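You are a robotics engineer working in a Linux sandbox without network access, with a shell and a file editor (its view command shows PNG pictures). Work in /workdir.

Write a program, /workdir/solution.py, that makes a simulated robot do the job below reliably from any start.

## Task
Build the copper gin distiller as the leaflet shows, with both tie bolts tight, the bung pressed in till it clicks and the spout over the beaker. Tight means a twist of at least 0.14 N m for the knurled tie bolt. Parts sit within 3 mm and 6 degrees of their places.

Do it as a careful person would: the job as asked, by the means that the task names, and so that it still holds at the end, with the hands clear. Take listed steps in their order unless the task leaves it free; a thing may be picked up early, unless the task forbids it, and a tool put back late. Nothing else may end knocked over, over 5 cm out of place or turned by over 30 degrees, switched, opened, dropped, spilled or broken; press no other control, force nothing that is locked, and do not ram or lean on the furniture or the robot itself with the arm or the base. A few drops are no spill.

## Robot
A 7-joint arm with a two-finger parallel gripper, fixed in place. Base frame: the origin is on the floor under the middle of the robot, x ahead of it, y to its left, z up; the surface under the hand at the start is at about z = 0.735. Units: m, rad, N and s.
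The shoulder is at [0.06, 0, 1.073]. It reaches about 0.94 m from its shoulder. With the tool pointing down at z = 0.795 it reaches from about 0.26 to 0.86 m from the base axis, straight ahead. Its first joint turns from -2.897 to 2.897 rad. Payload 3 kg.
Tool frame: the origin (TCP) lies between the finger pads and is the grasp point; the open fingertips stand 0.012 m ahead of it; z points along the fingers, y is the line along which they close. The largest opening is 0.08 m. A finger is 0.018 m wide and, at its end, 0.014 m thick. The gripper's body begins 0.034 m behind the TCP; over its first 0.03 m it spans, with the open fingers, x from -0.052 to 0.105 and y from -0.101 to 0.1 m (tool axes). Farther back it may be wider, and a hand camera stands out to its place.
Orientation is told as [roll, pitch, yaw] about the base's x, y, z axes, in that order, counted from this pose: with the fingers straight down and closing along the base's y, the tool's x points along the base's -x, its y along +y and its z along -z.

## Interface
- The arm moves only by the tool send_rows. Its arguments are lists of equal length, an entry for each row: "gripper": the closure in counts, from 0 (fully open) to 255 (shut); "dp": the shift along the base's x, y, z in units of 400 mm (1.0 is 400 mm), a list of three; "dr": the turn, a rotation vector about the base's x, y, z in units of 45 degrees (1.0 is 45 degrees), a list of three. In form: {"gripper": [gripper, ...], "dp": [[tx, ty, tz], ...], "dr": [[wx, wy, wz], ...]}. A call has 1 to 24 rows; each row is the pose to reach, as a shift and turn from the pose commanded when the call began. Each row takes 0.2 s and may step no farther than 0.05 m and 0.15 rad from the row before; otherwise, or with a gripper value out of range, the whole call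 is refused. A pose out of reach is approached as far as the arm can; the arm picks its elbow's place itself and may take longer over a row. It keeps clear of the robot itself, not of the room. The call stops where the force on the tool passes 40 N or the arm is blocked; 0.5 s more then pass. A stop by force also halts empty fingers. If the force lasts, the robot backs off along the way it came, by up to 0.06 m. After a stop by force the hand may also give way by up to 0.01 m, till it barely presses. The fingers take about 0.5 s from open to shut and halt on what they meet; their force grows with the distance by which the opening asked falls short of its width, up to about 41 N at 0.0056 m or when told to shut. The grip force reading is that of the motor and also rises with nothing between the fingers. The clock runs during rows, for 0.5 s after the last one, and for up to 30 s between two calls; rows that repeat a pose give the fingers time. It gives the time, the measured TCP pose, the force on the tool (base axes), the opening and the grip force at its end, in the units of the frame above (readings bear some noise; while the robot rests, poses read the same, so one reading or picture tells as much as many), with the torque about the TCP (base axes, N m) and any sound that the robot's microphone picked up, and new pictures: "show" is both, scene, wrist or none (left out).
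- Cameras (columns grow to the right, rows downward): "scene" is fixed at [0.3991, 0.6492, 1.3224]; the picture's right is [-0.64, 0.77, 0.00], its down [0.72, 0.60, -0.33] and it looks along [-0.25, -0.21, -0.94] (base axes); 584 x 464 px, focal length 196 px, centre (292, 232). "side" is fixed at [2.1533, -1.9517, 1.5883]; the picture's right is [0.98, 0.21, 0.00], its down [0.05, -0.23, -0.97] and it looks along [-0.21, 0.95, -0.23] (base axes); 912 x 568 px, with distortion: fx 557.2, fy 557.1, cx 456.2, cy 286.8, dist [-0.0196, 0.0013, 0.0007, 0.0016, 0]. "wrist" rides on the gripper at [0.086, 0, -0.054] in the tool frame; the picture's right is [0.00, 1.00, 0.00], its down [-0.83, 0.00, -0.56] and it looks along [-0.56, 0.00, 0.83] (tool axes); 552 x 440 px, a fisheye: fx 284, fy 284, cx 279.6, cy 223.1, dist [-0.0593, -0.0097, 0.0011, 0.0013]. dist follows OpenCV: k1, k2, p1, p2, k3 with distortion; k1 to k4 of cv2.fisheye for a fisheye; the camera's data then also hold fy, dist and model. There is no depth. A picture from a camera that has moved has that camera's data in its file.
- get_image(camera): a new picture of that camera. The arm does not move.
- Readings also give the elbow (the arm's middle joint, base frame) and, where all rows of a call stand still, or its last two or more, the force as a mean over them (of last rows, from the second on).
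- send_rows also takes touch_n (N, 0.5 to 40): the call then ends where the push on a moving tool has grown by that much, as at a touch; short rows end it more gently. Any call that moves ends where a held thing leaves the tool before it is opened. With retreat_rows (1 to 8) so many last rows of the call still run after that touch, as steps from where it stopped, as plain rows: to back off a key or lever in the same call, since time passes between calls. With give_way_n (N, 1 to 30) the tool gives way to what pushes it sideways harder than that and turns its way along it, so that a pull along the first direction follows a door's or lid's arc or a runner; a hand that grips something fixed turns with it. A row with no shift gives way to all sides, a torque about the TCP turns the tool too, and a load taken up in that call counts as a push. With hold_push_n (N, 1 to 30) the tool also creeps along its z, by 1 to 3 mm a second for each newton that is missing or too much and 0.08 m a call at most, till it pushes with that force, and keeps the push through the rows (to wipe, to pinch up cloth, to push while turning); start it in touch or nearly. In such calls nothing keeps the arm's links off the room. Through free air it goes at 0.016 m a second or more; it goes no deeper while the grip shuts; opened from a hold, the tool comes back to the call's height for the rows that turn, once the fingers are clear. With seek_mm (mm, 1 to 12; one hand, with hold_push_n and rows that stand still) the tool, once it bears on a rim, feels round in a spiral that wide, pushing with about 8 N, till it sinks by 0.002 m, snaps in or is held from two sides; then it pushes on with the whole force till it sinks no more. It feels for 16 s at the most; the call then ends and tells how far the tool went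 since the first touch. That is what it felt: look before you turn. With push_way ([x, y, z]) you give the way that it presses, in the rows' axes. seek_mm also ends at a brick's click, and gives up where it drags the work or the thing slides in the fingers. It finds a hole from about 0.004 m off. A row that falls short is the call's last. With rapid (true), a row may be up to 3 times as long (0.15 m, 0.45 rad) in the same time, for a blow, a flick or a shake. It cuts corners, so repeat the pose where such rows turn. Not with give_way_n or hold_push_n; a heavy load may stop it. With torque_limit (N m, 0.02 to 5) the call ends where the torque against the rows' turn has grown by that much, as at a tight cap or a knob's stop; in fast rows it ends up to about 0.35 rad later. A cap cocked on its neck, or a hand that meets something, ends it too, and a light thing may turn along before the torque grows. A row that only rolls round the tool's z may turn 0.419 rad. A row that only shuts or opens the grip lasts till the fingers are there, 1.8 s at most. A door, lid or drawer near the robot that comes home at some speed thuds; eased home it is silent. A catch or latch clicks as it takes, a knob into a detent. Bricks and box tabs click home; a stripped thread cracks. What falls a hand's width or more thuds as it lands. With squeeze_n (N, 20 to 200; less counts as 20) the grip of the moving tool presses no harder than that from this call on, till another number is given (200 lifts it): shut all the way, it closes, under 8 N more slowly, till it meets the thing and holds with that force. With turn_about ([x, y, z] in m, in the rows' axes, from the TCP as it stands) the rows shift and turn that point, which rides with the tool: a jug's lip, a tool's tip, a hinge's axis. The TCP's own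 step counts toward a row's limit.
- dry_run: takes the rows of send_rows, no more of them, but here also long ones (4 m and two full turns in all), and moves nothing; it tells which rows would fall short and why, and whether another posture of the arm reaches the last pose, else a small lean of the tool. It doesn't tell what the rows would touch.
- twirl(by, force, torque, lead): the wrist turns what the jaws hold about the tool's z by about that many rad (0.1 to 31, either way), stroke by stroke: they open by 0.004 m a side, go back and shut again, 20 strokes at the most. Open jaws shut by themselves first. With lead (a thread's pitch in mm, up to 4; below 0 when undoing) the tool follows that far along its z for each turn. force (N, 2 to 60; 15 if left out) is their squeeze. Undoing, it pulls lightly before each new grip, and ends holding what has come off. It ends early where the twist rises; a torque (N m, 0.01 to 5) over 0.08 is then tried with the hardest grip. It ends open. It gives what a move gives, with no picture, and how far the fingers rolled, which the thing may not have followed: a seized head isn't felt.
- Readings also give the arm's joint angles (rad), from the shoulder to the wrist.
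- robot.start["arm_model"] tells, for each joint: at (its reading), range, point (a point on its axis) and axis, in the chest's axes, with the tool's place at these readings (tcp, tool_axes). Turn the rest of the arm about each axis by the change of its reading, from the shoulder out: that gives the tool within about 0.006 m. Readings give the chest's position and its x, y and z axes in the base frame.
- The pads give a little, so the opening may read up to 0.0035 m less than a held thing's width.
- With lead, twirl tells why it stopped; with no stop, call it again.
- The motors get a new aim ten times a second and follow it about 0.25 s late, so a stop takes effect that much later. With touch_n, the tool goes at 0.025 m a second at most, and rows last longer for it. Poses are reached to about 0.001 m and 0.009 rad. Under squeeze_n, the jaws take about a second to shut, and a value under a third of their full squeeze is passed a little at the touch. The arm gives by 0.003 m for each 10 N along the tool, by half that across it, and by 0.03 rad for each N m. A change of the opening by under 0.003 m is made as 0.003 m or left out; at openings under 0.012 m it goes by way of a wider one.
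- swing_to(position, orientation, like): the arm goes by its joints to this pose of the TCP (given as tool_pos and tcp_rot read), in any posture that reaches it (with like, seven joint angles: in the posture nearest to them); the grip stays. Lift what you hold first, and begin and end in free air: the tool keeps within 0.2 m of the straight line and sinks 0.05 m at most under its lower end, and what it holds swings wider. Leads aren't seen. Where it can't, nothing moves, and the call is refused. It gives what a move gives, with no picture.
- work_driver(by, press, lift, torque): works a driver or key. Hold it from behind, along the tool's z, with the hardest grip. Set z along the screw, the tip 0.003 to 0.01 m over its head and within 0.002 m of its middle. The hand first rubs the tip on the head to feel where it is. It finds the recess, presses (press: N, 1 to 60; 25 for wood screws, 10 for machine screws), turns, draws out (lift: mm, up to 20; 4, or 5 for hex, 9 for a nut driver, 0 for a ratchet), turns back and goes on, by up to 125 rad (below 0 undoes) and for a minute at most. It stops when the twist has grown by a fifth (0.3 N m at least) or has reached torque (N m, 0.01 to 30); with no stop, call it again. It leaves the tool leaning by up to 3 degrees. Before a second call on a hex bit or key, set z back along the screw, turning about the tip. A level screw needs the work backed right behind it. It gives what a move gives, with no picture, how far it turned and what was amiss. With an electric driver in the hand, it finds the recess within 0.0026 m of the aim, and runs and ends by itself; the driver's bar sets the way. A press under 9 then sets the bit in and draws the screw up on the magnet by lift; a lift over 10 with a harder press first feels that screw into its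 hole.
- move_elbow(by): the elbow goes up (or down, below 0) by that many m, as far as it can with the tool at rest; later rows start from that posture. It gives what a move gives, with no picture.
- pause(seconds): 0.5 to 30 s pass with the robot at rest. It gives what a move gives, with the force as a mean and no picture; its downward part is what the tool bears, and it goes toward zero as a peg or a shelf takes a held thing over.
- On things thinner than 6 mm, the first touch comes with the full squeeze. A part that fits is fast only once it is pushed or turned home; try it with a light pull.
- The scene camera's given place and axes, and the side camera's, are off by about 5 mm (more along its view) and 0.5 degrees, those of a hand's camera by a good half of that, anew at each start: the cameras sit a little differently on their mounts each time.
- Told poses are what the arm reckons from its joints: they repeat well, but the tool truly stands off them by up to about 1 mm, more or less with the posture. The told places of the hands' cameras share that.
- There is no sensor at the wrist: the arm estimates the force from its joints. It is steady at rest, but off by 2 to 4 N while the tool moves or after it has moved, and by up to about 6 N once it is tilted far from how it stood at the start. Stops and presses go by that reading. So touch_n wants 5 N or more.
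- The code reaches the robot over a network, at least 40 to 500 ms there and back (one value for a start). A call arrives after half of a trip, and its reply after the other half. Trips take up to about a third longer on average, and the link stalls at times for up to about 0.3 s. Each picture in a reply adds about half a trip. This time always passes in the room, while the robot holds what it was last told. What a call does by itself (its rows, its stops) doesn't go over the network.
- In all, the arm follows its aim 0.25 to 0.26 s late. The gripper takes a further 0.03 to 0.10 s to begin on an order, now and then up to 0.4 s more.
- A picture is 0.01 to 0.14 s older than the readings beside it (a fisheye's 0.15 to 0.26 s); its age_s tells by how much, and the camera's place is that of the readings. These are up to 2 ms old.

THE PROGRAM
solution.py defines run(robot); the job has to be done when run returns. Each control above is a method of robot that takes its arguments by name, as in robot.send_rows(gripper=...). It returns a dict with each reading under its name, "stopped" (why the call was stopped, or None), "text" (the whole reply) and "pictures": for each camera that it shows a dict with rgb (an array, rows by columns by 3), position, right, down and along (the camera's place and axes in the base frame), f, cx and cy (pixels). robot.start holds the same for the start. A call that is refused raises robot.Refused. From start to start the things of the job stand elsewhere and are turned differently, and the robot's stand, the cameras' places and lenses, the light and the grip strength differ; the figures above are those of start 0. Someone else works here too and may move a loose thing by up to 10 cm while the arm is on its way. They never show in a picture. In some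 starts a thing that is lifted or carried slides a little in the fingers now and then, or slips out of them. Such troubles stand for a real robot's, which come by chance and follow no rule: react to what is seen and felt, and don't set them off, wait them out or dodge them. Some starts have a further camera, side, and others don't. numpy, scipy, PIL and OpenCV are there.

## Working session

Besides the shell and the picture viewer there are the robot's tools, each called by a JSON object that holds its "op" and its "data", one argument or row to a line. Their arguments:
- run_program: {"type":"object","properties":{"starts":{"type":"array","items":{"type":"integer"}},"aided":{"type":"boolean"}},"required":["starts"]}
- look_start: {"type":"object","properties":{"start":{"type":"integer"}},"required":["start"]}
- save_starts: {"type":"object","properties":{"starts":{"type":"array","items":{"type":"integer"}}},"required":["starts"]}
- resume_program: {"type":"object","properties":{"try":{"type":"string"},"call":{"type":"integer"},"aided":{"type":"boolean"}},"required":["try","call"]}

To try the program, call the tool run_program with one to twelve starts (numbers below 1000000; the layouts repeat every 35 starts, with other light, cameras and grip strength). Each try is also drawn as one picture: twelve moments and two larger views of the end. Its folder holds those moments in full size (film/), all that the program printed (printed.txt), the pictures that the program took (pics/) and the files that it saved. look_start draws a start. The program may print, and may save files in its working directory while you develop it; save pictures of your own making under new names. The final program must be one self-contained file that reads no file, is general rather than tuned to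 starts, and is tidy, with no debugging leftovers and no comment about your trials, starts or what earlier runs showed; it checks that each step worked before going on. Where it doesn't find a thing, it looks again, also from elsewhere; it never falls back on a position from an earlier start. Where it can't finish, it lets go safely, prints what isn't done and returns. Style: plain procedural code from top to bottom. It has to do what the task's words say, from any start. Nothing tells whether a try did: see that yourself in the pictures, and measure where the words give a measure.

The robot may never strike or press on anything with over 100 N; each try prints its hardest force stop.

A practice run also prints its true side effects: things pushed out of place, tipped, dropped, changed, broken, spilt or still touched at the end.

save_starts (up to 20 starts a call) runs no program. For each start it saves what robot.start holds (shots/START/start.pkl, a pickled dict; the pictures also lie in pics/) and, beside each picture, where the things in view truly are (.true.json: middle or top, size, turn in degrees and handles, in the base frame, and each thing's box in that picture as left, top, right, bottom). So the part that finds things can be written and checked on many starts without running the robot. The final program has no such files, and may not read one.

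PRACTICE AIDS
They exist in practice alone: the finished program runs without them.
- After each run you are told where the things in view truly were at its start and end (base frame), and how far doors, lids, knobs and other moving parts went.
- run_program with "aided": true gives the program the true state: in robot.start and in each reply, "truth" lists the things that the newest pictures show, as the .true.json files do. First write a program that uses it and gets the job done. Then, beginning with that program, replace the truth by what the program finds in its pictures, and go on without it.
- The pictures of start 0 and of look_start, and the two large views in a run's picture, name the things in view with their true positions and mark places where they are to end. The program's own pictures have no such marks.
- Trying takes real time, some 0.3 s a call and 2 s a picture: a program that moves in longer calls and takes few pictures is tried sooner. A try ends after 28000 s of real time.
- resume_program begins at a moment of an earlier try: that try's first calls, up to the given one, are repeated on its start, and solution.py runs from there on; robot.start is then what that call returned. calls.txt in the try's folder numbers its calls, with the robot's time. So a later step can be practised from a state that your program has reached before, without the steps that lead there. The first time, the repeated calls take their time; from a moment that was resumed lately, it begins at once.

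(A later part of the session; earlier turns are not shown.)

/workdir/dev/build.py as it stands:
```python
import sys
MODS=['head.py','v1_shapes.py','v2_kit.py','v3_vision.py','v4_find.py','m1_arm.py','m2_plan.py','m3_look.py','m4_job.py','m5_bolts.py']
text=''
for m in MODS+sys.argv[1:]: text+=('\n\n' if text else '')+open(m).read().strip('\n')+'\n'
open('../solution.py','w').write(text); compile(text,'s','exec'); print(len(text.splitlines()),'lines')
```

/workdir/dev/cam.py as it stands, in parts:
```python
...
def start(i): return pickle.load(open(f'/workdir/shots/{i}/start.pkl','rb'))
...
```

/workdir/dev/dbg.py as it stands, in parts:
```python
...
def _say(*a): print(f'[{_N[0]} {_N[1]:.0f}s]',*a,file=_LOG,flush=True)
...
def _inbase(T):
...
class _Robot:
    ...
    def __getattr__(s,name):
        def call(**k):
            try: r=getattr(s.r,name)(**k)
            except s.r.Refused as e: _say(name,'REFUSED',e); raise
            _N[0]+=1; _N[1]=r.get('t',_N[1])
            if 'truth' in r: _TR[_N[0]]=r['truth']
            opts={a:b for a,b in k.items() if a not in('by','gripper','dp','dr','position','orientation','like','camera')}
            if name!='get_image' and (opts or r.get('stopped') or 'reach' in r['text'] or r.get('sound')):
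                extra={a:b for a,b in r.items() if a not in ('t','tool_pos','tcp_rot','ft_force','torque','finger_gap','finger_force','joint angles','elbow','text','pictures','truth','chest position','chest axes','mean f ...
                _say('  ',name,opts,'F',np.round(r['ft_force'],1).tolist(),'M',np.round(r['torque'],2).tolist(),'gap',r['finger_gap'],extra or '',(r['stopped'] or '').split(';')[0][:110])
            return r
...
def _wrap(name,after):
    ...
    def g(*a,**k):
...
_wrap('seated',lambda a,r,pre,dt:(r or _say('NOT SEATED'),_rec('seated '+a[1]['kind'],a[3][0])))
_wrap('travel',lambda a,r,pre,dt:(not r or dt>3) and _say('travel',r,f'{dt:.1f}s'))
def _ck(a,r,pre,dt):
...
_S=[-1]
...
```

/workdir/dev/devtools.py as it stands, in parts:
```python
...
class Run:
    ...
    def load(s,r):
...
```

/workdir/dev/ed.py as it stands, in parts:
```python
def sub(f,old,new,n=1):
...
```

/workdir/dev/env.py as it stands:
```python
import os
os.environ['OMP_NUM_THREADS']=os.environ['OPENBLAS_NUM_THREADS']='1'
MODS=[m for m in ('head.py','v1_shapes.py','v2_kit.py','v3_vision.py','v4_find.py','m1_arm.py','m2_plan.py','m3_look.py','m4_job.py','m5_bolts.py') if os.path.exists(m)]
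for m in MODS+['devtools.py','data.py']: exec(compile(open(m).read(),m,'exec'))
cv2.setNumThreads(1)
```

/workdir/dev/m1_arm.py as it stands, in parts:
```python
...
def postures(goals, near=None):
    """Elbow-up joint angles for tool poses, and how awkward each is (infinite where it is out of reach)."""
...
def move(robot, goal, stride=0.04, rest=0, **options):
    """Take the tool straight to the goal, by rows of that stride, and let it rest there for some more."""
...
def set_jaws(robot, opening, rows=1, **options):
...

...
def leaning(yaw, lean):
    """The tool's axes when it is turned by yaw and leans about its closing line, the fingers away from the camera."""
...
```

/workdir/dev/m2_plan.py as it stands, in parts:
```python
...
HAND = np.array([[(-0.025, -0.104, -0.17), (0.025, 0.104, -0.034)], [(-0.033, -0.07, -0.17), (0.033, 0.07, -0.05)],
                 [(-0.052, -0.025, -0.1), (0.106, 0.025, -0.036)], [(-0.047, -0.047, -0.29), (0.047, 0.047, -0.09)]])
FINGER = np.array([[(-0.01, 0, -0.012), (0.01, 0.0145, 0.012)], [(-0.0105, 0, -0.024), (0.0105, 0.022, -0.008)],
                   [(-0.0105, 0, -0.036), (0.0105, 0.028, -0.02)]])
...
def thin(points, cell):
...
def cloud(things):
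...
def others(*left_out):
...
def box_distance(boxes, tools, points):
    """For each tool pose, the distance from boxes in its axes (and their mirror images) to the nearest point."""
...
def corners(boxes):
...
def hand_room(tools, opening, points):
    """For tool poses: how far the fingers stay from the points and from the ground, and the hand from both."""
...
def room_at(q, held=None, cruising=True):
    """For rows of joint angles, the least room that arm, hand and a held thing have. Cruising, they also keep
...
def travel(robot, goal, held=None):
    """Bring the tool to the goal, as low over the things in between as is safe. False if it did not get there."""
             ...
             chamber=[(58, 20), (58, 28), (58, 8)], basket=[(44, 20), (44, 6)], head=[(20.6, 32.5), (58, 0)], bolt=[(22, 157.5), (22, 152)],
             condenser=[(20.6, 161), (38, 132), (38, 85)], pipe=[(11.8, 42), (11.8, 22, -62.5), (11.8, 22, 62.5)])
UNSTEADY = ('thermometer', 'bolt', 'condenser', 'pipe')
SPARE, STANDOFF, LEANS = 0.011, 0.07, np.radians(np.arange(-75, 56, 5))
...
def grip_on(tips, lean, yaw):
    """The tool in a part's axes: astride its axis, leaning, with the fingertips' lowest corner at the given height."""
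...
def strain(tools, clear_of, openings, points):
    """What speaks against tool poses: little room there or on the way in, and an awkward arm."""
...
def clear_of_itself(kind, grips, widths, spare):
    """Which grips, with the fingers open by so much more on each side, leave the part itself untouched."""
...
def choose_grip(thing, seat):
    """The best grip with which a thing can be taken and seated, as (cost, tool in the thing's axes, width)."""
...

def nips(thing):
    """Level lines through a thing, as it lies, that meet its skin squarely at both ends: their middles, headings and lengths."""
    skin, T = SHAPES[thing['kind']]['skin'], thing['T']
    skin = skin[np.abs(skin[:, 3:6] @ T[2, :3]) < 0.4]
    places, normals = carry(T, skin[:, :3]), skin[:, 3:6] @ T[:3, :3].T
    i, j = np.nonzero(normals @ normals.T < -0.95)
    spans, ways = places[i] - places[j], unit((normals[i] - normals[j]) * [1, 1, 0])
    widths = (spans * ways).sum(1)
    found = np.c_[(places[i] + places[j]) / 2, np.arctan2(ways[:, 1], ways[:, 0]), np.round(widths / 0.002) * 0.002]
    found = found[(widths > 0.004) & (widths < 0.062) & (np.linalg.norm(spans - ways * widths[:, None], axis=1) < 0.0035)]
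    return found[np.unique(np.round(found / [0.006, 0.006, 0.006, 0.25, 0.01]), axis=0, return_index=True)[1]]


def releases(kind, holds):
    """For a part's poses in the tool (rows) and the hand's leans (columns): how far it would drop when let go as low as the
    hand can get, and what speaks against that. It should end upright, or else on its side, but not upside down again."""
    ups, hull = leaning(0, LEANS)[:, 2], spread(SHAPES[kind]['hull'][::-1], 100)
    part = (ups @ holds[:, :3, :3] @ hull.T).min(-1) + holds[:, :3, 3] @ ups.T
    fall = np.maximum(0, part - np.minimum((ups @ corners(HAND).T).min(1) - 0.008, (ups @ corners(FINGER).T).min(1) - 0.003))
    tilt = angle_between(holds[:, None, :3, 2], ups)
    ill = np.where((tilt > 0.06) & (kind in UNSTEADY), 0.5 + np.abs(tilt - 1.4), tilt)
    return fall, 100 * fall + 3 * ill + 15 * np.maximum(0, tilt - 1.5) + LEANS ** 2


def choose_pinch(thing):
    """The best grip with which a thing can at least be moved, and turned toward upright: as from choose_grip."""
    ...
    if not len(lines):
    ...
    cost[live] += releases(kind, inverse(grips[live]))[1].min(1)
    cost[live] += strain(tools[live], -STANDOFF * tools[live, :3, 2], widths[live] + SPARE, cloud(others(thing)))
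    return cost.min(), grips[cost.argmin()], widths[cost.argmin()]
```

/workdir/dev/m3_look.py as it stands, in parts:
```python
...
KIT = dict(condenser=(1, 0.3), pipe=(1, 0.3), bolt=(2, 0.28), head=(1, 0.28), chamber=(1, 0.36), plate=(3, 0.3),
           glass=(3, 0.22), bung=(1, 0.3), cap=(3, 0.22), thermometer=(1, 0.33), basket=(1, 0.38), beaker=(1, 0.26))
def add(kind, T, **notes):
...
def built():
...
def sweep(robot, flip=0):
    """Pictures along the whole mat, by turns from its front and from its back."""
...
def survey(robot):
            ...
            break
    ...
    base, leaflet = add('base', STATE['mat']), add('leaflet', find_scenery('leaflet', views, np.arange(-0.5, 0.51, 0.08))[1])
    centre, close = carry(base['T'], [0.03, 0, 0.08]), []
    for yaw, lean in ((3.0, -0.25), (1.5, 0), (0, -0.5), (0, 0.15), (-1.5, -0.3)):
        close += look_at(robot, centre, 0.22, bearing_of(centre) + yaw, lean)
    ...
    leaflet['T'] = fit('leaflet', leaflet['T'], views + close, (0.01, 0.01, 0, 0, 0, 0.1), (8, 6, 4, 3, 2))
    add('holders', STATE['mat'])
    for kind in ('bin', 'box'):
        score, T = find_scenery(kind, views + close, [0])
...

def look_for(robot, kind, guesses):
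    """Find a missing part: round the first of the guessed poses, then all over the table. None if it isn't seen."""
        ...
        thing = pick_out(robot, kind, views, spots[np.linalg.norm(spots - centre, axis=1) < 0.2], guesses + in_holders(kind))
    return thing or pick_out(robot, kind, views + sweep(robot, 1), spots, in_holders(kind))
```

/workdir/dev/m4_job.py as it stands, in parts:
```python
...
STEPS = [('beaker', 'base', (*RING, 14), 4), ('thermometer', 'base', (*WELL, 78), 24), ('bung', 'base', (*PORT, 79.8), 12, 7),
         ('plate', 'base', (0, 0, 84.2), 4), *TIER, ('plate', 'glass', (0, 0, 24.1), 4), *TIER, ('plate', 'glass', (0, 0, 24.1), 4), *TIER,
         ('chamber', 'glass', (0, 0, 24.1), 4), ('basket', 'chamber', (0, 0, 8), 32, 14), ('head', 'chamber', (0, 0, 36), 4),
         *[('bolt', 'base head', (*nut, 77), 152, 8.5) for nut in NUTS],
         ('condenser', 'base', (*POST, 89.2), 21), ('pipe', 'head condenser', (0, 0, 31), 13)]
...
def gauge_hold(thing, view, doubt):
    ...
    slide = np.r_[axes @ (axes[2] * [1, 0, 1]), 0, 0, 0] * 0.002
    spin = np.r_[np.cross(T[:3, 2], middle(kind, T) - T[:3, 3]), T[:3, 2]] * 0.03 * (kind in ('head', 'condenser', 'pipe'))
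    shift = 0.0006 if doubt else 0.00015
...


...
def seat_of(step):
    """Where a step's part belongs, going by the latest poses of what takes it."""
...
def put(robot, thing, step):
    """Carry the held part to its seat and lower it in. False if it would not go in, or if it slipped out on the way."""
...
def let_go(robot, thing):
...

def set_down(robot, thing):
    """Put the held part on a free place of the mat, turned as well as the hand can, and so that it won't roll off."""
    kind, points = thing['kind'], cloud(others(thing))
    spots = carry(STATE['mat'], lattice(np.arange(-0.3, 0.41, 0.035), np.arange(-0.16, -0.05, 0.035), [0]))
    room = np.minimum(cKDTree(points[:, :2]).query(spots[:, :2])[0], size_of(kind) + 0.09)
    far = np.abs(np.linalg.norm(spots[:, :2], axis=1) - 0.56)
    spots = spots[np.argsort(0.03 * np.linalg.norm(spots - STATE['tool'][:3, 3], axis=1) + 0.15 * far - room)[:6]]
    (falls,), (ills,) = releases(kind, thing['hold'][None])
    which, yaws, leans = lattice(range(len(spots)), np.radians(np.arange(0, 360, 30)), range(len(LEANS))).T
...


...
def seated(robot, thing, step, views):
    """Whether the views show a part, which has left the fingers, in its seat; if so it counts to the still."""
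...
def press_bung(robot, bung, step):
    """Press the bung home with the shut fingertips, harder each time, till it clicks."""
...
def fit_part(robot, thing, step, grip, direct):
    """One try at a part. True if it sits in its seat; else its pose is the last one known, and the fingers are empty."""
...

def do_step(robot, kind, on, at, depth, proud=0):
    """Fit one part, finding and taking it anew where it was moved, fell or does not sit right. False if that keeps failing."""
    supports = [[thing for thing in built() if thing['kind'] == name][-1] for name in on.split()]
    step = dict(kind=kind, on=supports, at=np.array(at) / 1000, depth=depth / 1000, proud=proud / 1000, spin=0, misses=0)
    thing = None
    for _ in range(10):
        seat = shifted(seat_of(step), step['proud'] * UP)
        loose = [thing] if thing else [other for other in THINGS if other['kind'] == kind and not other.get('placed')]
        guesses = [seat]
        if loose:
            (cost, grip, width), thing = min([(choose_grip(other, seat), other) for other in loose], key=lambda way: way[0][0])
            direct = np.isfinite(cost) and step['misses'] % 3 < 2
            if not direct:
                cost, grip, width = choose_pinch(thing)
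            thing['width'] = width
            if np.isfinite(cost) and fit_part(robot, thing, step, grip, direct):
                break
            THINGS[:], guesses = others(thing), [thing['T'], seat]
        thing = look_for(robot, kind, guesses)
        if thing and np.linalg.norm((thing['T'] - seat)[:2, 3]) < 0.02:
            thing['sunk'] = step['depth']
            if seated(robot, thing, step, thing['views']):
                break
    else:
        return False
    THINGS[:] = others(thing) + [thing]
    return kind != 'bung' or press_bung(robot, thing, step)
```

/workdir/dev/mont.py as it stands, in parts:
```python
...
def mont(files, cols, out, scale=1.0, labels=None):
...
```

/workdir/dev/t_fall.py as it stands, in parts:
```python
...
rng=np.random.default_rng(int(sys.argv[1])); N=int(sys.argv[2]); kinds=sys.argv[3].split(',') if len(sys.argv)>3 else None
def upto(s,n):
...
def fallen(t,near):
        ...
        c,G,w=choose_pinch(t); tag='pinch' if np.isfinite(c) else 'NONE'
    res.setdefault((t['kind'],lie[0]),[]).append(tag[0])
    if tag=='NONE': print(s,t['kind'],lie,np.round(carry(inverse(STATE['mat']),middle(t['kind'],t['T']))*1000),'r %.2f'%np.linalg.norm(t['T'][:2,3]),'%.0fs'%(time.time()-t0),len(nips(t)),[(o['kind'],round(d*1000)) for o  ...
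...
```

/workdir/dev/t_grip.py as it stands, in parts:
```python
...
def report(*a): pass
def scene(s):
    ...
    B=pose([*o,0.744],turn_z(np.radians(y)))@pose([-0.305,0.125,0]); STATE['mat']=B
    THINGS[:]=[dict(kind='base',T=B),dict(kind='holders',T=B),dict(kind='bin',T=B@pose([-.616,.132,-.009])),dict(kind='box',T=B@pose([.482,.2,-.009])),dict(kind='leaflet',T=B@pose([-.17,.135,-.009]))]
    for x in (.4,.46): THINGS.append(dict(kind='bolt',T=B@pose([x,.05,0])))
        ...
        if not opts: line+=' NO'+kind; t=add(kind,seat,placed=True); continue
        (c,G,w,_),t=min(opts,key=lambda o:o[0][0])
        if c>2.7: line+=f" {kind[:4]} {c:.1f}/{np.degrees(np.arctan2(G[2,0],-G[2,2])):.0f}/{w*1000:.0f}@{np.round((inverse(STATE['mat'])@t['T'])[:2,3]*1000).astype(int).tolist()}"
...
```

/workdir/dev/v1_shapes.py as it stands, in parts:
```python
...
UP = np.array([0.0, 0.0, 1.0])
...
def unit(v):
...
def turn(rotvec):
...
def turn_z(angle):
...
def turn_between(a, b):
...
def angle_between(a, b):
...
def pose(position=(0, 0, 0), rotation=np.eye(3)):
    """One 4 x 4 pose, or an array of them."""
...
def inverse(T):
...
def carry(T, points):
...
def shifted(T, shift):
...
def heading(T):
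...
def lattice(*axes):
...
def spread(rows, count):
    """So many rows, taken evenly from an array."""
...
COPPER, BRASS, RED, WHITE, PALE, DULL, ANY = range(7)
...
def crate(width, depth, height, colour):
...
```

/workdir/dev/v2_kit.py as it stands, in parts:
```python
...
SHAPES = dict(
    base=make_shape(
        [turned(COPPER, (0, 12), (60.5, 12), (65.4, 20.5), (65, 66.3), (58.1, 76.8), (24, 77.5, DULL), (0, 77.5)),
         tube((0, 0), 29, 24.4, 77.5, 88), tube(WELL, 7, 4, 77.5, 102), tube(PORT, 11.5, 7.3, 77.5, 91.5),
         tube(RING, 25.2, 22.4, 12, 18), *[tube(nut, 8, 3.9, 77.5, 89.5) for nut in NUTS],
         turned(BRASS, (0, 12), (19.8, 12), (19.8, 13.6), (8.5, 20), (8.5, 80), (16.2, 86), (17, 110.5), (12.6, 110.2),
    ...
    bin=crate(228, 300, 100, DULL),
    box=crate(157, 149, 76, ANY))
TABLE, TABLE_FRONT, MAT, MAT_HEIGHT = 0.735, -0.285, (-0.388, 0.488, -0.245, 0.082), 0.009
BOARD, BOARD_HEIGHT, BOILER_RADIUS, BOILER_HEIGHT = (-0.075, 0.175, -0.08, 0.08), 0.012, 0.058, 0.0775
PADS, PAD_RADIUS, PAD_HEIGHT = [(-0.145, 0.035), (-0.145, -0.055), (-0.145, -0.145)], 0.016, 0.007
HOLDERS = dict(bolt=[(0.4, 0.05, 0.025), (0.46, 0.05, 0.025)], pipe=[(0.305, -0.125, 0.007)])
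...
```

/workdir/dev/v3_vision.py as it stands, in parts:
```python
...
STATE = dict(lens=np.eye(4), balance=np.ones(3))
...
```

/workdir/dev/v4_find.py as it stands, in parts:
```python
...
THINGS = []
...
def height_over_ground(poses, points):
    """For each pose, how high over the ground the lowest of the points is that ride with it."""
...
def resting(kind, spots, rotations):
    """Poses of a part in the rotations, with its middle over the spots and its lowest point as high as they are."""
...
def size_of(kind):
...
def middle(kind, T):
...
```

View /workdir/dev/m1.png

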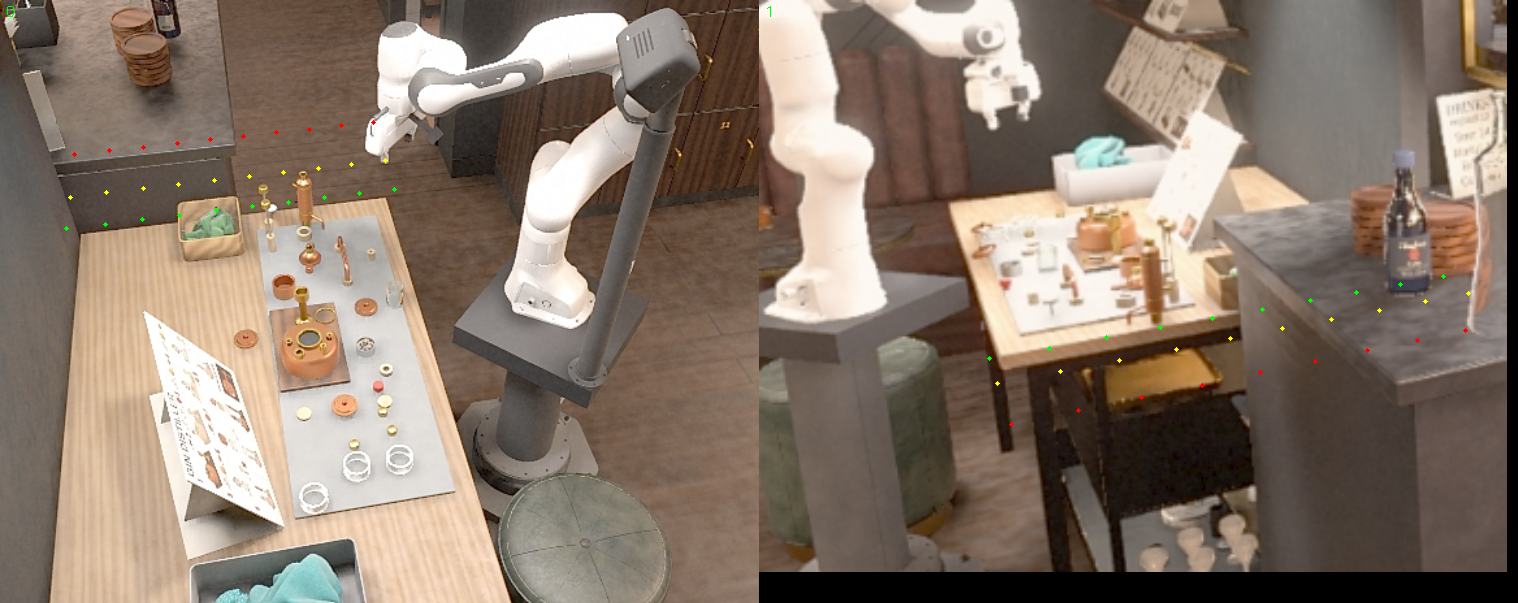

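```bash
cd /workdir/dev; cat > tmp2.py <<'EOF'
exec(open('t_grip.py').read().split("if __name__")[0])
def pin(p,X):
    c=(X-p['position'])@np.array([p['right'],p['down'],p['along']]).T; ok=c[:,2]>0.1
    return (c[:,:2]/c[:,2:]*p['f']+[p['cx'],p['cy']])[ok]
A=np.zeros((3,3)); b=np.zeros(3)
for s,cam,uv in ((1,'scene',np.array([235,145])/1.3),(0,'side',np.array([1213-759,217])/2.2)):
    scene(s); p=pickle.load(open(f'../shots/{s}/start.pkl','rb'))['pictures'][cam]
    if cam=='side': uv=uv+np.maximum(pin(p,carry(STATE['mat'],[[.3,0,0]]))[0].astype(int)-[170,130],0)
    d=unit(np.r_[(uv-[p['cx'],p['cy']])/p['f'],1]@np.array([p['right'],p['down'],p['along']]))@STATE['mat'][:3,:3]; o=carry(inverse(STATE['mat']),p['position'])
    P=np.eye(3)-np.outer(d,d); A+=P; b+=P@o
X=np.linalg.solve(A,b); print(X)
ims=[]
for s in range(2,35):
    scene(s); d=pickle.load(open(f'../shots/{s}/start.pkl','rb'))
    for cam in ('scene','side'):
        if cam not in d['pictures'] or len(ims)>=10: continue
        p=d['pictures'][cam]; c=pin(p,carry(STATE['mat'],[X])); h,w=p['rgb'].shape[:2]
        if not len(c) or not(60<c[0,0]<w-60 and 60<c[0,1]<h-60) or s%2: continue
        im=np.uint8(255*(p['rgb'][...,::-1]/255)**0.55); o=c[0].astype(int)-60; im=cv2.resize(im[o[1]:o[1]+120,o[0]:o[0]+120],None,fx=2,fy=2)
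        for q in pin(p,carry(STATE['mat'],X+np.vstack([np.outer(np.arange(0,.3,.05),e) for e in ([1,0,0],[0,1,0],[0,0,-1])]))): cv2.circle(im,tuple(((q-o)*2).astype(int).tolist()),1,(0,255,0),-1)
        ims.append(im)
mont(ims,5,'m1.png')
EOF
python tmp2.py
```

```text
[0.56415153 0.12036306 0.20001318]
```

View /workdir/dev/m1.png

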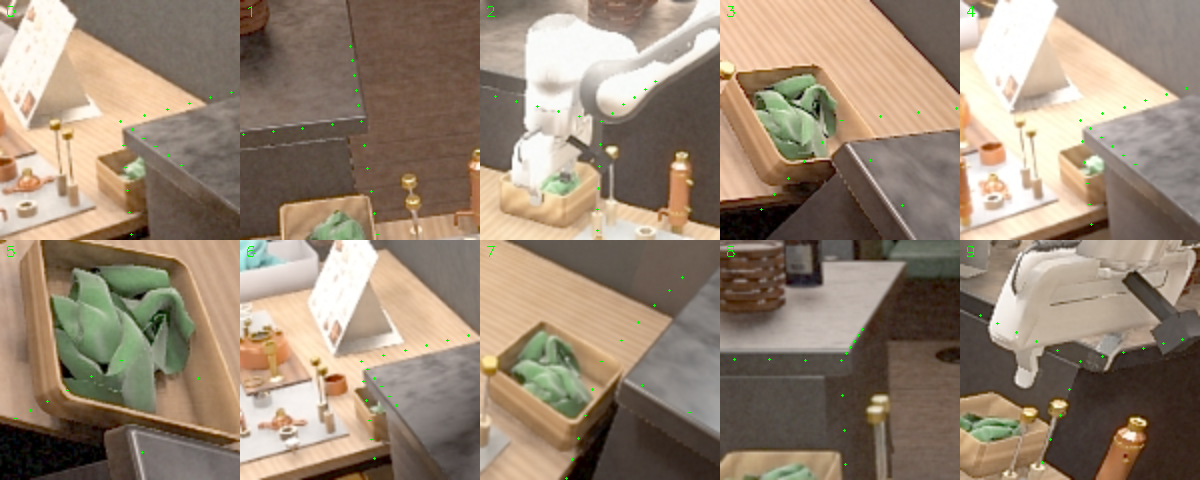

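```bash
cd /workdir/dev; cat > tmp.py <<'EOF'
s=open('tmp2.py').read()
s=s.replace("        ims.append(im)\nmont(ims,5,'m1.png')","""        uv={3:(128,142),5:(128,185),7:(138,145),8:(130,112),0:(124,128),1:(125,118),4:(125,128),6:(125,130)}.get(len(ims)); ims.append(im)
        if uv:
            dd=unit(np.r_[(np.array(uv)/2+o-[p['cx'],p['cy']])/p['f'],1]@np.array([p['right'],p['down'],p['along']]))@STATE['mat'][:3,:3]; oo=carry(inverse(STATE['mat']),p['position']); P=np.eye(3)-np.outer(dd,dd); RS.append((P/np.linalg.norm(oo-X),oo))
X=np.linalg.solve(sum(P.T@P for P,o in RS),sum(P.T@P@o for P,o in RS)); print(X,[round(float(np.linalg.norm(P@(X-o))),3) for P,o in RS])""").replace("ims=[]","ims=[];RS=[]")
exec(s)
EOF
python tmp.py
```

```text
[0.56415153 0.12036306 0.20001318]
[0.59528384 0.11549507 0.1925571 ] [0.003, 0.003, 0.01, 0.001, 0.012, 0.001, 0.011, 0.006]
```

```bash
cd /workdir/dev; cat > tmp.py <<'EOF'
from ed import *
sub('v2_kit.py',"    box=crate(157, 149, 76, ANY))","    box=crate(157, 149, 76, ANY),\n    counter=crate(200, 240, 208, ANY))")
sub('v2_kit.py',"PADS, PAD_RADIUS","COUNTER = (0.692, 0.232, -MAT_HEIGHT)\nPADS, PAD_RADIUS")
sub('m3_look.py',"""    centre, close = carry(base['T'], [0.03, 0, 0.08]), []
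""","""    counter = add('counter', base['T'] @ pose(COUNTER))
    centre, close = carry(base['T'], [0.03, 0, 0.08]), []
""")
sub('m3_look.py',"""    add('holders', STATE['mat'])
""","""    counter['T'] = add('holders', STATE['mat'])['T'] @ pose(COUNTER)
""")
sub('m4_job.py','''def do_step(''','''def make_room(robot, thing, step):
    """Move off a loose part that keeps the hand from a thing, and find it again. False if there is none to move."""
    tree, choices = cKDTree(cloud([thing])), []
    for other in others(thing, *built()):
        distance = tree.query(cloud([other]))[0].min()
        if other['kind'] in KIT and distance < 0.12:
            cost, grip, other['width'] = choose_pinch(other)
            if np.isfinite(cost):
                choices.append((min(choose_pinch(thing, other)[0], 50) + 100 * distance, other, grip))
    if choices:
        _, other, grip = min(choices, key=lambda choice: choice[0])
        report('make room', other['kind'])
        fit_part(robot, other, step, grip, False)
        THINGS[:] = others(other)
        look_for(robot, other['kind'], [other['T']])
    return bool(choices)


def do_step(''')
sub('m2_plan.py',"def choose_pinch(thing):","def choose_pinch(thing, *ignored):")
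sub('m2_plan.py',"widths[live] + SPARE, cloud(others(thing)))\n    return cost.min()","widths[live] + SPARE, cloud(others(thing, *ignored)))\n    return cost.min()")
sub('m4_job.py',"""            if np.isfinite(cost) and fit_part""","""            if not np.isfinite(cost) and make_room(robot, thing, step):
                continue
            if np.isfinite(cost) and fit_part""")
sub('t_grip.py',"dict(kind='holders',T=B),","dict(kind='holders',T=B),dict(kind='counter',T=B@pose(COUNTER)),")
sub('t_grip.py',"(c,G,w,_),t=min","(c,G,w),t=min")
EOF
python tmp.py; (timeout 570 python t_fall.py 1 70 > a.txt 2>&1 &) ; timeout 570 python t_grip.py 0 1 2 3 4 5 6 7 8 9 10 11 12 13 14 15 16 17 > b.txt 2>&1; cat a.txt b.txt
```

```text
30 head (119, 73) [208.  36.  20.] r 0.61 1s 79 [('base', 10)]
4 head (119, 110) [243. -26.  20.] r 0.43 1s 82 [('base', 30)]
24 head (119, 73) [297. -24.  20.] r 0.45 1s 80 []
28 thermometer (66, 0) [349. -80.  11.] r 0.52 1s 10 [('holders', 17), ('condenser', 4), ('pipe', 25)]
basket 180 p; beaker 0 d; beaker 180 p; bolt 88 ddddd; bung 0 dd; bung 90 d; cap 0 d; cap 90 ddddpp; cap 180 pp; chamber 0 ddd; chamber 90 d; condenser 90 d; glass 0 ddddddd; glass 90 dddddddddd; head 0 d; head 119 NNNd; head 180 p; pipe 90 ppp; plate 0 ddddd; plate 90 dddddddd; plate 150 p; thermometer 66 Nd; thermometer 180 ppp
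0  25
1  ther inf/170/30@[540, 36] 23
2  20
3  19
4  bask 3.4/40/44@[212, -231] 19
5  20
6  19
7  19
8  21
9  21
10  cap 4.5/30/22@[-401, -13] 21
11  22
12  20
13  17
14  19
15  20
16  beak 2.7/-30/42@[184, -184] ther 3.2/20/30@[282, -199] 17
17  19
```

```bash
cd /workdir/dev; cat > tmp.py <<'EOF'
from ed import *
put('m2_plan.py','nips','''
def nips(thing):
    """Lines through a thing, as it lies, that are about level and meet its skin squarely at both ends: rows of their
    middles, headings, slopes and lengths."""
    skin, T = SHAPES[thing['kind']]['skin'], thing['T']
    skin = skin[np.abs(skin[:, 3:6] @ T[2, :3]) < 0.56]
    places, normals = carry(T, skin[:, :3]), skin[:, 3:6] @ T[:3, :3].T
    i, j = np.nonzero(normals @ normals.T < -0.95)
    spans, ways = places[i] - places[j], unit(normals[i] - normals[j])
    ways = unit(ways * np.where(np.abs(ways[:, 2:]) < 0.35, [1, 1, 0], 1))
    widths = (spans * ways).sum(1)
    found = np.c_[(places[i] + places[j]) / 2, np.arctan2(ways[:, 1], ways[:, 0]), np.arcsin(ways[:, 2]), np.round(widths * 500) / 500]
    found = found[(widths > 0.004) & (widths < 0.062) & (np.linalg.norm(spans - ways * widths[:, None], axis=1) < 0.0035)]
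    return found[np.unique(np.round(found / [0.006, 0.006, 0.006, 0.25, 0.5, 0.01]), axis=0, return_index=True)[1]]
''')
put('m2_plan.py','choose_pinch','''
def choose_pinch(thing, *ignored):
    """The best grip with which a thing can at least be moved, and turned toward upright: as from choose_grip."""
    kind, T, lines = thing['kind'], thing['T'], nips(thing)
    if not len(lines):
        return np.inf, None, 0
    ways = lattice(np.radians([-55, -45, -35, -20, 0, 15, 25, 35]), [0, -0.006, 0.006], [0.002, 0.006, 0.01])
    lines = spread(lines, 250) if len(lines) > 250 else lines
    (*places, yaws, slopes, widths), (leans, asides, depths) = np.repeat(lines, len(ways), 0).T, np.tile(ways, (len(lines), 1)).T
    R = turn_z(yaws - np.pi / 2) @ turn(np.outer(slopes, [1, 0, 0])) @ leaning(0, leans)
    tools = pose(np.transpose(places), R) @ pose(np.c_[asides, 0 * asides, -depths])
    grips = inverse(T) @ tools
    cost = 40 * np.linalg.norm((middle(kind, T) - tools[:, :3, 3])[:, :2], axis=1) + leans ** 2 + 8 * slopes ** 2
    cost += np.where(clear_of_itself(kind, grips, widths, 0.0045), 3e4 * asides ** 2 + 2e4 * depths ** 2, np.inf)
    live = np.isfinite(cost)
    cost[live] += releases(kind, inverse(grips[live]))[1].min(1)
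    cost[live] += strain(tools[live], -STANDOFF * tools[live, :3, 2], widths[live] + SPARE, cloud(others(thing, *ignored)))
    return cost.min(), grips[cost.argmin()], widths[cost.argmin()]
''')
sub('m2_plan.py',"(11.8, 22, -62.5), (11.8, 22, 62.5)","(11.8, 15.5, -62.5), (11.8, 15.5, 62.5)")
sub('m4_job.py',"np.cross(T[:3, 2], middle(kind, T) - T[:3, 3])","np.cross(T[:3, 2], lever)")
sub('t_fall.py',"    res.setdefault(","""    if tag=='pinch':
        f,il=releases(t['kind'],inverse(G)[None]); k=il[0].argmin(); tag='(%d/%d)'%(np.degrees(angle_between(inverse(G)[:3,2],leaning(0,LEANS[k])[2])),f[0,k]*1e3)
    res.setdefault(""")
sub('t_fall.py',"append(tag[0])","append(tag if tag[0]=='(' else tag[0])")
EOF
python tmp.py; (timeout 570 python t_fall.py 3 50 pipe,head > a.txt 2>&1 &) ; timeout 570 python t_fall.py 4 70 thermometer,bung,cap,bolt,basket,condenser > b.txt 2>&1; cat a.txt b.txt
```

```text
8 cap (90, 0) [-93.  17.  11.] r 0.57 0s 76 [('base', 8)]
3 cap (0, 0) [-58.  62.  20.] r 0.70 1s 183 [('base', 6)]
5 thermometer (90, 0) [116.  26.  27.] r 0.68 1s 82 [('base', 3)]
28 thermometer (180, 0) [ 65. -53.  31.] r 0.53 1s 167 [('base', 3), ('beaker', 24)]
basket 0 dd; basket 90 (80/0)(89/0)ddddt; basket 180 (90/23); bolt 88 (78/0)(82/0)dddddddddddd; bung 0 dd; bung 60 d; bung 90 d; bung 180 (85/29)(85/29)(85/29)(90/34); cap 0 Ndddddddd; cap 90 Ndddd; cap 180 (85/31)(89/37)(90/37)(90/37)(90/37)(90/37)(90/37)(90/37)(90/37); condenser 90 (80/0)ddd; condenser 104 (79/0)(80/0)(81/0)d; thermometer 66 (87/0)(87/0)(87/0); thermometer 90 Nd; thermometer 180 (89/32)N
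```

```bash
cd /workdir/dev; sleep 100; cat a.txt; pgrep -f t_fall | wc -l; cat > tmp2.py <<'EOF'
import sys; sys.argv=['x','1','1']
exec(open('t_fall.py').read().split("if __name__=='__main__':\n  res")[0])
t,step,seat=upto(5,18); t['T']=T=resting('pipe',carry(STATE['mat'],[[.25,-.19,0]]),turn_z(1.0)@turn([np.pi/2,0,0]))[0]
t0=time.time(); c,G,w=choose_grip(t,seat); print(c,np.round(G,3),time.time()-t0)
own=thin(SHAPES['pipe']['hull'],0.003)
for tips in (.0155,.018,.012):
  print(tips,[(l,round(float(box_distance(FINGER+[0,.0081,0],G[None],own)[0]*1e3),1),round(float(height_over_ground((T@G)[None],corners(HAND))[0]*1e3))) for l in range(-90,91,15) for G in [shifted(grip_on(tips,np.radians(l),np.pi/2),[.0625,0,0])] if (T@G)[2,2]<-.3])
t0=time.time(); c,G,w=choose_pinch(t); print(c,np.round(G,3),time.time()-t0)
EOF
python tmp2.py
```

```text
head 0 dd; head 119 (61/0)(76/0)(86/0)(86/18)(90/0)(90/0)(90/0)(90/0)ddddt; head 144 (39/1)(50/0)(54/0)(69/0)(89/11); head 180 (70/0)(75/0)(75/0)(80/0)(80/0)(85/0)(85/1); pipe 90 (79/0)(80/0)(80/0)(80/0)(80/0)(80/0)(80/1)(80/1)(80/1)(80/2)(85/0)(85/0)(85/0)(89/0)(89/0)(89/0)(89/0)(89/0)dtttt
0
inf [[ 0.985  0.    -0.174  0.002]
 [ 0.     1.     0.     0.   ]
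 [ 0.174  0.     0.985  0.053]
 [ 0.     0.     0.     1.   ]] 0.9166073799133301
0.0155 [(-90, 2.0, 46), (-75, 1.4, 18), (-60, 0.9, -13), (-45, 0.0, -42), (-30, 0.0, -68)]
0.018 [(-90, 1.4, 46), (-75, 1.0, 18), (-60, 0.0, -13), (-45, 0.0, -42), (-30, 0.0, -68)]
0.012 [(-90, 2.2, 46), (-75, 2.2, 18), (-60, 1.4, -13), (-45, 0.0, -42), (-30, 0.0, -68)]
5.81090424378387 [[ 0.    -1.     0.    -0.063]
 [-0.    -0.    -1.     0.007]
 [ 1.     0.    -0.     0.019]
 [ 0.     0.     0.     1.   ]] 1.2349226474761963
```

```bash
cd /workdir/dev; cat > tmp2.py <<'EOF'
import sys; sys.argv=['x','1','1']
exec(open('t_fall.py').read().split("if __name__=='__main__':\n  res")[0])
for s in (5,0,4,21):
    t,step,seat=upto(s,18); pts=cloud(others(t)); print('start',s,np.round(carry(inverse(STATE['mat']),[0,0,0])[:2],2))
    for x in (.0625,-.0625):
      for yaw in (90,270):
        L=np.arange(-90,91,10); G=np.array([shifted(grip_on(.0155,np.radians(l),np.radians(yaw)),[x,0,0]) for l in L]); c=strain(seat@G,.05*UP,.02,pts); f,tp,h=hand_room(seat@G,.02,pts)
        print(' give',x,yaw,' '.join(f"{l}:{'h' if hh<.004 else 'f' if ff<.0005 else 'r' if not np.isfinite(v) else round(v,1)}" for l,v,hh,ff in zip(L,c,h,f) if abs(l)>=50))
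    if s==5:
      for spot in ([-.2,-.1],[.25,-.17]):
        line=''
        for yaw in range(0,360,30):
            t['T']=resting('pipe',carry(STATE['mat'],[[*spot,0]]),STATE['mat'][:3,:3]@turn_z(np.radians(yaw))@turn([np.pi/2,0,0]))[0]; line+=f' {choose_grip(t,seat)[0]:.0f}'
        print(spot,line)
EOF
python tmp2.py
```

```text
start 5 [ 0.04 -0.67]
 give 0.0625 90 -90:r -80:r -70:r -60:r -50:r 50:r 60:r 70:r 80:r 90:r
 give 0.0625 270 -90:r -80:r -70:r -60:r -50:r 50:r 60:r 70:r 80:r 90:r
 give -0.0625 90 -90:h -80:h -70:h -60:r -50:r 50:2.6 60:r 70:h 80:h 90:h
 give -0.0625 270 -90:h -80:h -70:h -60:r -50:2.5 50:r 60:r 70:h 80:h 90:h
[-0.2, -0.1]  inf inf inf inf inf inf inf inf inf inf inf inf
[0.25, -0.17]  inf inf inf inf inf inf inf inf inf inf inf inf
start 0 [ 0.09 -0.57]
 give 0.0625 90 -90:r -80:r -70:1.9 -60:1.9 -50:1.8 50:1.9 60:r 70:r 80:r 90:r
 give 0.0625 270 -90:r -80:r -70:r -60:r -50:1.9 50:1.8 60:1.9 70:1.9 80:r 90:r
 give -0.0625 90 -90:h -80:h -70:h -60:3.0 -50:2.0 50:r 60:7.6 70:h 80:h 90:h
 give -0.0625 270 -90:h -80:h -70:h -60:4.9 -50:3.0 50:2.1 60:3.6 70:h 80:h 90:h
start 4 [ 0.19 -0.47]
 give 0.0625 90 -90:2.8 -80:2.0 -70:1.9 -60:1.9 -50:1.8 50:3.2 60:r 70:r 80:r 90:r
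 give 0.0625 270 -90:r -80:r -70:r -60:r -50:3.2 50:1.8 60:1.9 70:1.9 80:2.0 90:3.2
 give -0.0625 90 -90:h -80:h -70:h -60:3.0 -50:2.0 50:3.0 60:6.0 70:h 80:h 90:h
 give -0.0625 270 -90:h -80:h -70:h -60:4.4 -50:2.8 50:2.1 60:3.6 70:h 80:h 90:h
start 21 [ 0.19 -0.52]
 give 0.0625 90 -90:2.6 -80:2.0 -70:1.9 -60:1.9 -50:1.8 50:2.1 60:r 70:r 80:r 90:r
 give 0.0625 270 -90:r -80:r -70:r -60:r -50:2.1 50:1.8 60:1.9 70:1.9 80:2.0 90:3.2
 give -0.0625 90 -90:h -80:h -70:h -60:3.1 -50:2.0 50:3.3 60:6.7 70:h 80:h 90:h
 give -0.0625 270 -90:h -80:h -70:h -60:4.7 -50:3.0 50:2.1 60:3.6 70:h 80:h 90:h
```

```bash
cd /workdir/dev; cat > tmp.py <<'EOF'
from ed import *
sub('m2_plan.py',"    ill = np.where((tilt > 0.06) & (kind in UNSTEADY), 0.5 + np.abs(tilt - 1.4), tilt)\n","    ill = np.where((tilt > 0.06) & (kind in UNSTEADY) | (kind == 'bolt'), 2.5 + np.abs(tilt - 1.4), tilt)\n")
put('m2_plan.py','choose_release','''
def choose_release(thing):
    """The tool's pose for putting the held part on a free place of the mat, turned as well as the hand can, and so that it
    won't roll off; None if there is none."""
    kind, points = thing['kind'], cloud(others(thing))
    spots = carry(STATE['mat'], lattice(np.arange(-0.3, 0.41, 0.035), np.arange(-0.16, -0.05, 0.035), [0]))
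    room = np.minimum(cKDTree(points[:, :2]).query(spots[:, :2])[0], size_of(kind) + 0.09)
    far = np.abs(np.linalg.norm(spots[:, :2], axis=1) - 0.56)
    spots = spots[np.argsort(0.03 * np.linalg.norm(spots - STATE['tool'][:3, 3], axis=1) + 0.15 * far - room)[:16:2]]
    (falls,), (ills,) = releases(kind, thing['hold'][None])
    which, yaws, leans = lattice(range(len(spots)), range(0, 360, 30), range(len(LEANS))).T
    rotations = leaning(heading(STATE['mat']) + np.radians(yaws), LEANS[leans]) @ thing['hold'][:3, :3]
    tools = resting(kind, spots[which] + (0.001 + falls[leans, None]) * UP, rotations) @ inverse(thing['hold'])
    cost = ills[leans] + np.cos(np.radians(yaws)) ** 2 + 0.1 * which + strain(tools, 0.05 * UP, thing['width'] + 0.008, points)
    return tools[cost.argmin()] if np.isfinite(cost.min()) else None
''')
put('m4_job.py','set_down','''
def set_down(robot, thing):
    goal = choose_release(thing)
    if goal is not None and travel(robot, shifted(goal, 0.04 * UP), thing):
        move(robot, goal, 0.004, 2, touch_n=6)
    report('set down', thing['kind'], goal is not None, dict(T=STATE['tool'] @ thing['hold']))
    let_go(robot, thing)
''')
EOF
python tmp.py; cat > t_chain.py <<'EOF'
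exec(open('t_fall.py').read().split("if __name__=='__main__':\n  res")[0])
from scipy.spatial import ConvexHull
COM=dict(head=13,condenser=87,thermometer=30,bung=16,plate=7,pipe=39,bolt=135,cap=8,glass=14,chamber=15,basket=11,beaker=23)
def settle(kind,T):
    h=SHAPES[kind]['hull']; c=COM[kind]/1000*UP; V=h[ConvexHull(h).vertices]-c; d0=d=-T[2,:3]
    for step in np.geomspace(0.02,0.001,500): v=V[(V@d).argmax()]; d=unit(d-step*unit(v-(v@d)*d))
    return resting(kind,np.r_[middle(kind,T)[:2],STATE['mat'][2,3]][None],T[:3,:3]@turn_between(d,d0))[0]
tl=lambda T:int(np.degrees(np.arccos(min(1,T[2,2]))))
for _ in range(N):
    s=int(rng.integers(35)); n=rng.choice([i for i,x in enumerate(STEPS) if not kinds or x[0] in kinds]); t,step,seat=upto(s,n); lie=fallen(t,True); line=f"{s} {t['kind'][:4]} {lie[0]}"
    for k in range(5):
        c,G,w=choose_grip(t,seat)
        if np.isfinite(c): line+=f' D{c:.0f}'; break
        c,G,w=choose_pinch(t)
        if not np.isfinite(c): line+=' NONE'; break
        t.update(hold=inverse(G),width=w); STATE['tool']=t['T']@G; g=choose_release(t)
        if g is None: line+=' NOREL'; break
        T=g@t['hold']; t['T']=settle(t['kind'],T); line+=f" p{np.degrees(np.arcsin(-STATE['tool'][2,0])):.0f}/{np.degrees(np.arcsin(-g[2,0])):.0f}:{tl(T)}f{height_over_ground(T[None],SHAPES[t['kind']]['hull'])[0]*1e3:.0f}>{tl(t['T'])}"
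    if line.count(' ')>3 or 'NO' in line: print(line,end=' | ',flush=True)
    else: print('.',end='',flush=True)
EOF
(timeout 500 python t_chain.py 3 22 pipe > a.txt 2>&1 &) ; timeout 520 python t_chain.py 4 60 thermometer,bung,cap,bolt,basket,condenser,head,plate,beaker > b.txt 2>&1; cat a.txt; echo; cat b.txt
```

```text
28 pipe 90 p15/-75:0f16>0 D0 | 2 pipe 90 p15/-75:0f16>0 D0 | 27 pipe 90 p15/-75:0f32>0 D0 | .10 pipe 90 p15/-75:0f16>0 D0 | 25 pipe 90 p-35/55:0f43>0 D0 | 28 pipe 90 p0/20:85f1>90 p15/-75:0f16>0 D0 | .10 pipe 90 p-0/5:89f1>90 p15/-75:0f16>0 D0 | 31 pipe 90 p15/-75:0f16>0 D0 | 32 pipe 90 p15/-75:0f16>0 D0 | 34 pipe 90 p-0/10:79f4>90 p15/-75:0f16>0 D0 | 15 pipe 90 p0/10:80f1>90 p15/-75:0f16>0 D0 | 7 pipe 90 p15/-75:0f23>0 D0 | 33 pipe 90 p15/-75:0f18>0 D0 | ..14 pipe 90 p15/-75:0f16>0 D0 | 26 pipe 90 p-45/45:0f31>0 D0 | 16 pipe 90 p15/-75:0f21>0 D0 | 20 pipe 90 p0/10:79f4>90 p15/-75:0f16>0 D0 | 14 pipe 90 p-0/10:79f9>90 p15/-75:0f16>0 D0 | 
........23 plat 150 p-18/-75:109f9>148 p-20/35:94f5>148 p0/-65:83f16>87 D3 | ...26 plat 90 NONE | .5 cond 104 p-35/20:81f1>91 D10 | .28 cap 90 p15/-10:89f1>90 D3 | 32 bung 0 NONE | ....34 plat 150 p-18/-60:124f1>148 p15/-50:84f1>87 D4 | .27 cap 180 p15/-75:90f32>90 D3 | 34 cap 180 p15/-75:90f38>90 D2 | 13 plat 90 p-0/25:65f1>0 D0 | 16 plat 150 p15/-50:85f1>87 D4 | .3 plat 150 p25/-75:109f19>148 p-35/30:83f1>87 D2 | 0 bolt 88 p15/5:88f1>86 D5 | .24 beak 180 p35/-60:85f11>89 D6 | ..30 bask 0 p35/25:10f1>0 D2 | .....10 cond 104 p-55/50:1f1>0 D0 | 5 cond 104 p15/-10:79f1>90 D7 | 31 plat 90 NONE | .8 plat 150 p-35/30:85f1>87 D2 | ..33 plat 150 p14/-75:106f17>148 p15/-50:84f1>87 D2 | .1 cap 180 p15/-75:89f38>90 D5 | ..34 ther 90 p15/5:79f1>89 D2 | 5 cap 180 p15/-75:90f38>90 D3 | ..24 plat 150 p15/-50:85f1>87 D3 | .34 ther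 180 p25/-65:90f21>89 D2 | 
```

```bash
cd /workdir/dev; cat > tmp.py <<'EOF'
from ed import *
sub('m2_plan.py',"15 * np.maximum(0, tilt - 1.5)","15 * np.maximum(0, tilt - (1.2 if kind in ('plate', 'head') else 1.65))")
put('m4_job.py','do_step','''
def do_step(robot, kind, on, at, depth, proud=0):
    """Fit one part, finding and taking it anew where it was moved, fell or does not sit right. False if that keeps failing."""
    supports = [[thing for thing in built() if thing['kind'] == name][-1] for name in on.split()]
    step = dict(kind=kind, on=supports, at=np.array(at) / 1000, depth=depth / 1000, proud=proud / 1000, spin=0, misses=0)
    thing = None
    for tries in range(12):
        seat = shifted(seat_of(step), step['proud'] * UP)
        loose = [thing] if thing else [other for other in THINGS if other['kind'] == kind and not other.get('placed')]
        guesses = [seat]
        if loose:
            (cost, grip, width), thing = min([(choose_grip(other, seat), other) for other in loose], key=lambda way: way[0][0])
            direct = np.isfinite(cost) and step['misses'] % 3 < 2
            if not direct:
                cost, grip, width = choose_pinch(thing)
            thing['width'] = width
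            if not np.isfinite(cost):
                if make_room(robot, thing, step):
                    continue
                step['misses'] += 1
            elif fit_part(robot, thing, step, grip, direct):
                break
            THINGS[:], guesses = others(thing), [thing['T'], seat]
        thing = look_for(robot, kind, guesses, tries % 2)
        if not (thing or loose) or step['misses'] > 4:
            return False
        if thing and np.linalg.norm((thing['T'] - seat)[:2, 3]) < 0.02:
            thing['sunk'] = step['depth']
            if seated(robot, thing, step, thing['views']):
                break
    else:
        return False
    THINGS[:] = others(thing) + [thing]
    return kind != 'bung' or press_bung(robot, thing, step)
''')
sub('m3_look.py',"def look_for(robot, kind, guesses):","def look_for(robot, kind, guesses, flip=1):")
sub('m3_look.py',"views + sweep(robot, 1)","views + sweep(robot, flip)")
sub('dbg.py',"_wrap('travel'","_wrap('take',lambda a,r,pre,dt:r or _say('TAKE FAILED'))\n_wrap('travel'")
sub('dbg.py',"""extra or '',(r['stopped']""","""extra or '',_inbase(pose(r['tool_pos'])) if 'limit' in (r['stopped'] or '') and THINGS else '',(r['stopped']""")
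EOF
python tmp.py; cat > x3.py <<'EOF'
_DROPS={1:['bolt'],2:['bung','condenser'],4:['thermometer','head','pipe'],21:['bolt'],10:['plate','basket','bolt'],9:['beaker','condenser','pipe']}
_put=put
def put(robot,thing,step):
    todo=_DROPS.get(_S[0],[])
    if thing['kind'] in todo:
        todo.remove(thing['kind']); g=np.random.default_rng(_N[0])
        for k in range(30):
            p=carry(STATE['mat'],[g.uniform(-.25,.35),g.uniform(-.17,-.09),0.06+0.45*size_of(thing['kind'])+0.05*g.random()])
            R=turn(g.choice([-1,1])*0.9*unit([*g.normal(size=2),0]))@STATE['tool'][:3,:3]; T=pose(p+(0.05+size_of(thing['kind']))*0.5*UP,R); q,c=postures(T[None])
            if c[0]<1 and room_at(q,thing)[0]>0.035 and travel(robot,T,thing): break
        _say('TEST DROP',thing['kind']); set_jaws(robot,thing['width']+0.012,4)
        return False
    return _put(robot,thing,step)
def fasten(robot): return True
EOF
python build.py dbg.py x3.py
```

```text
1677 lines
```

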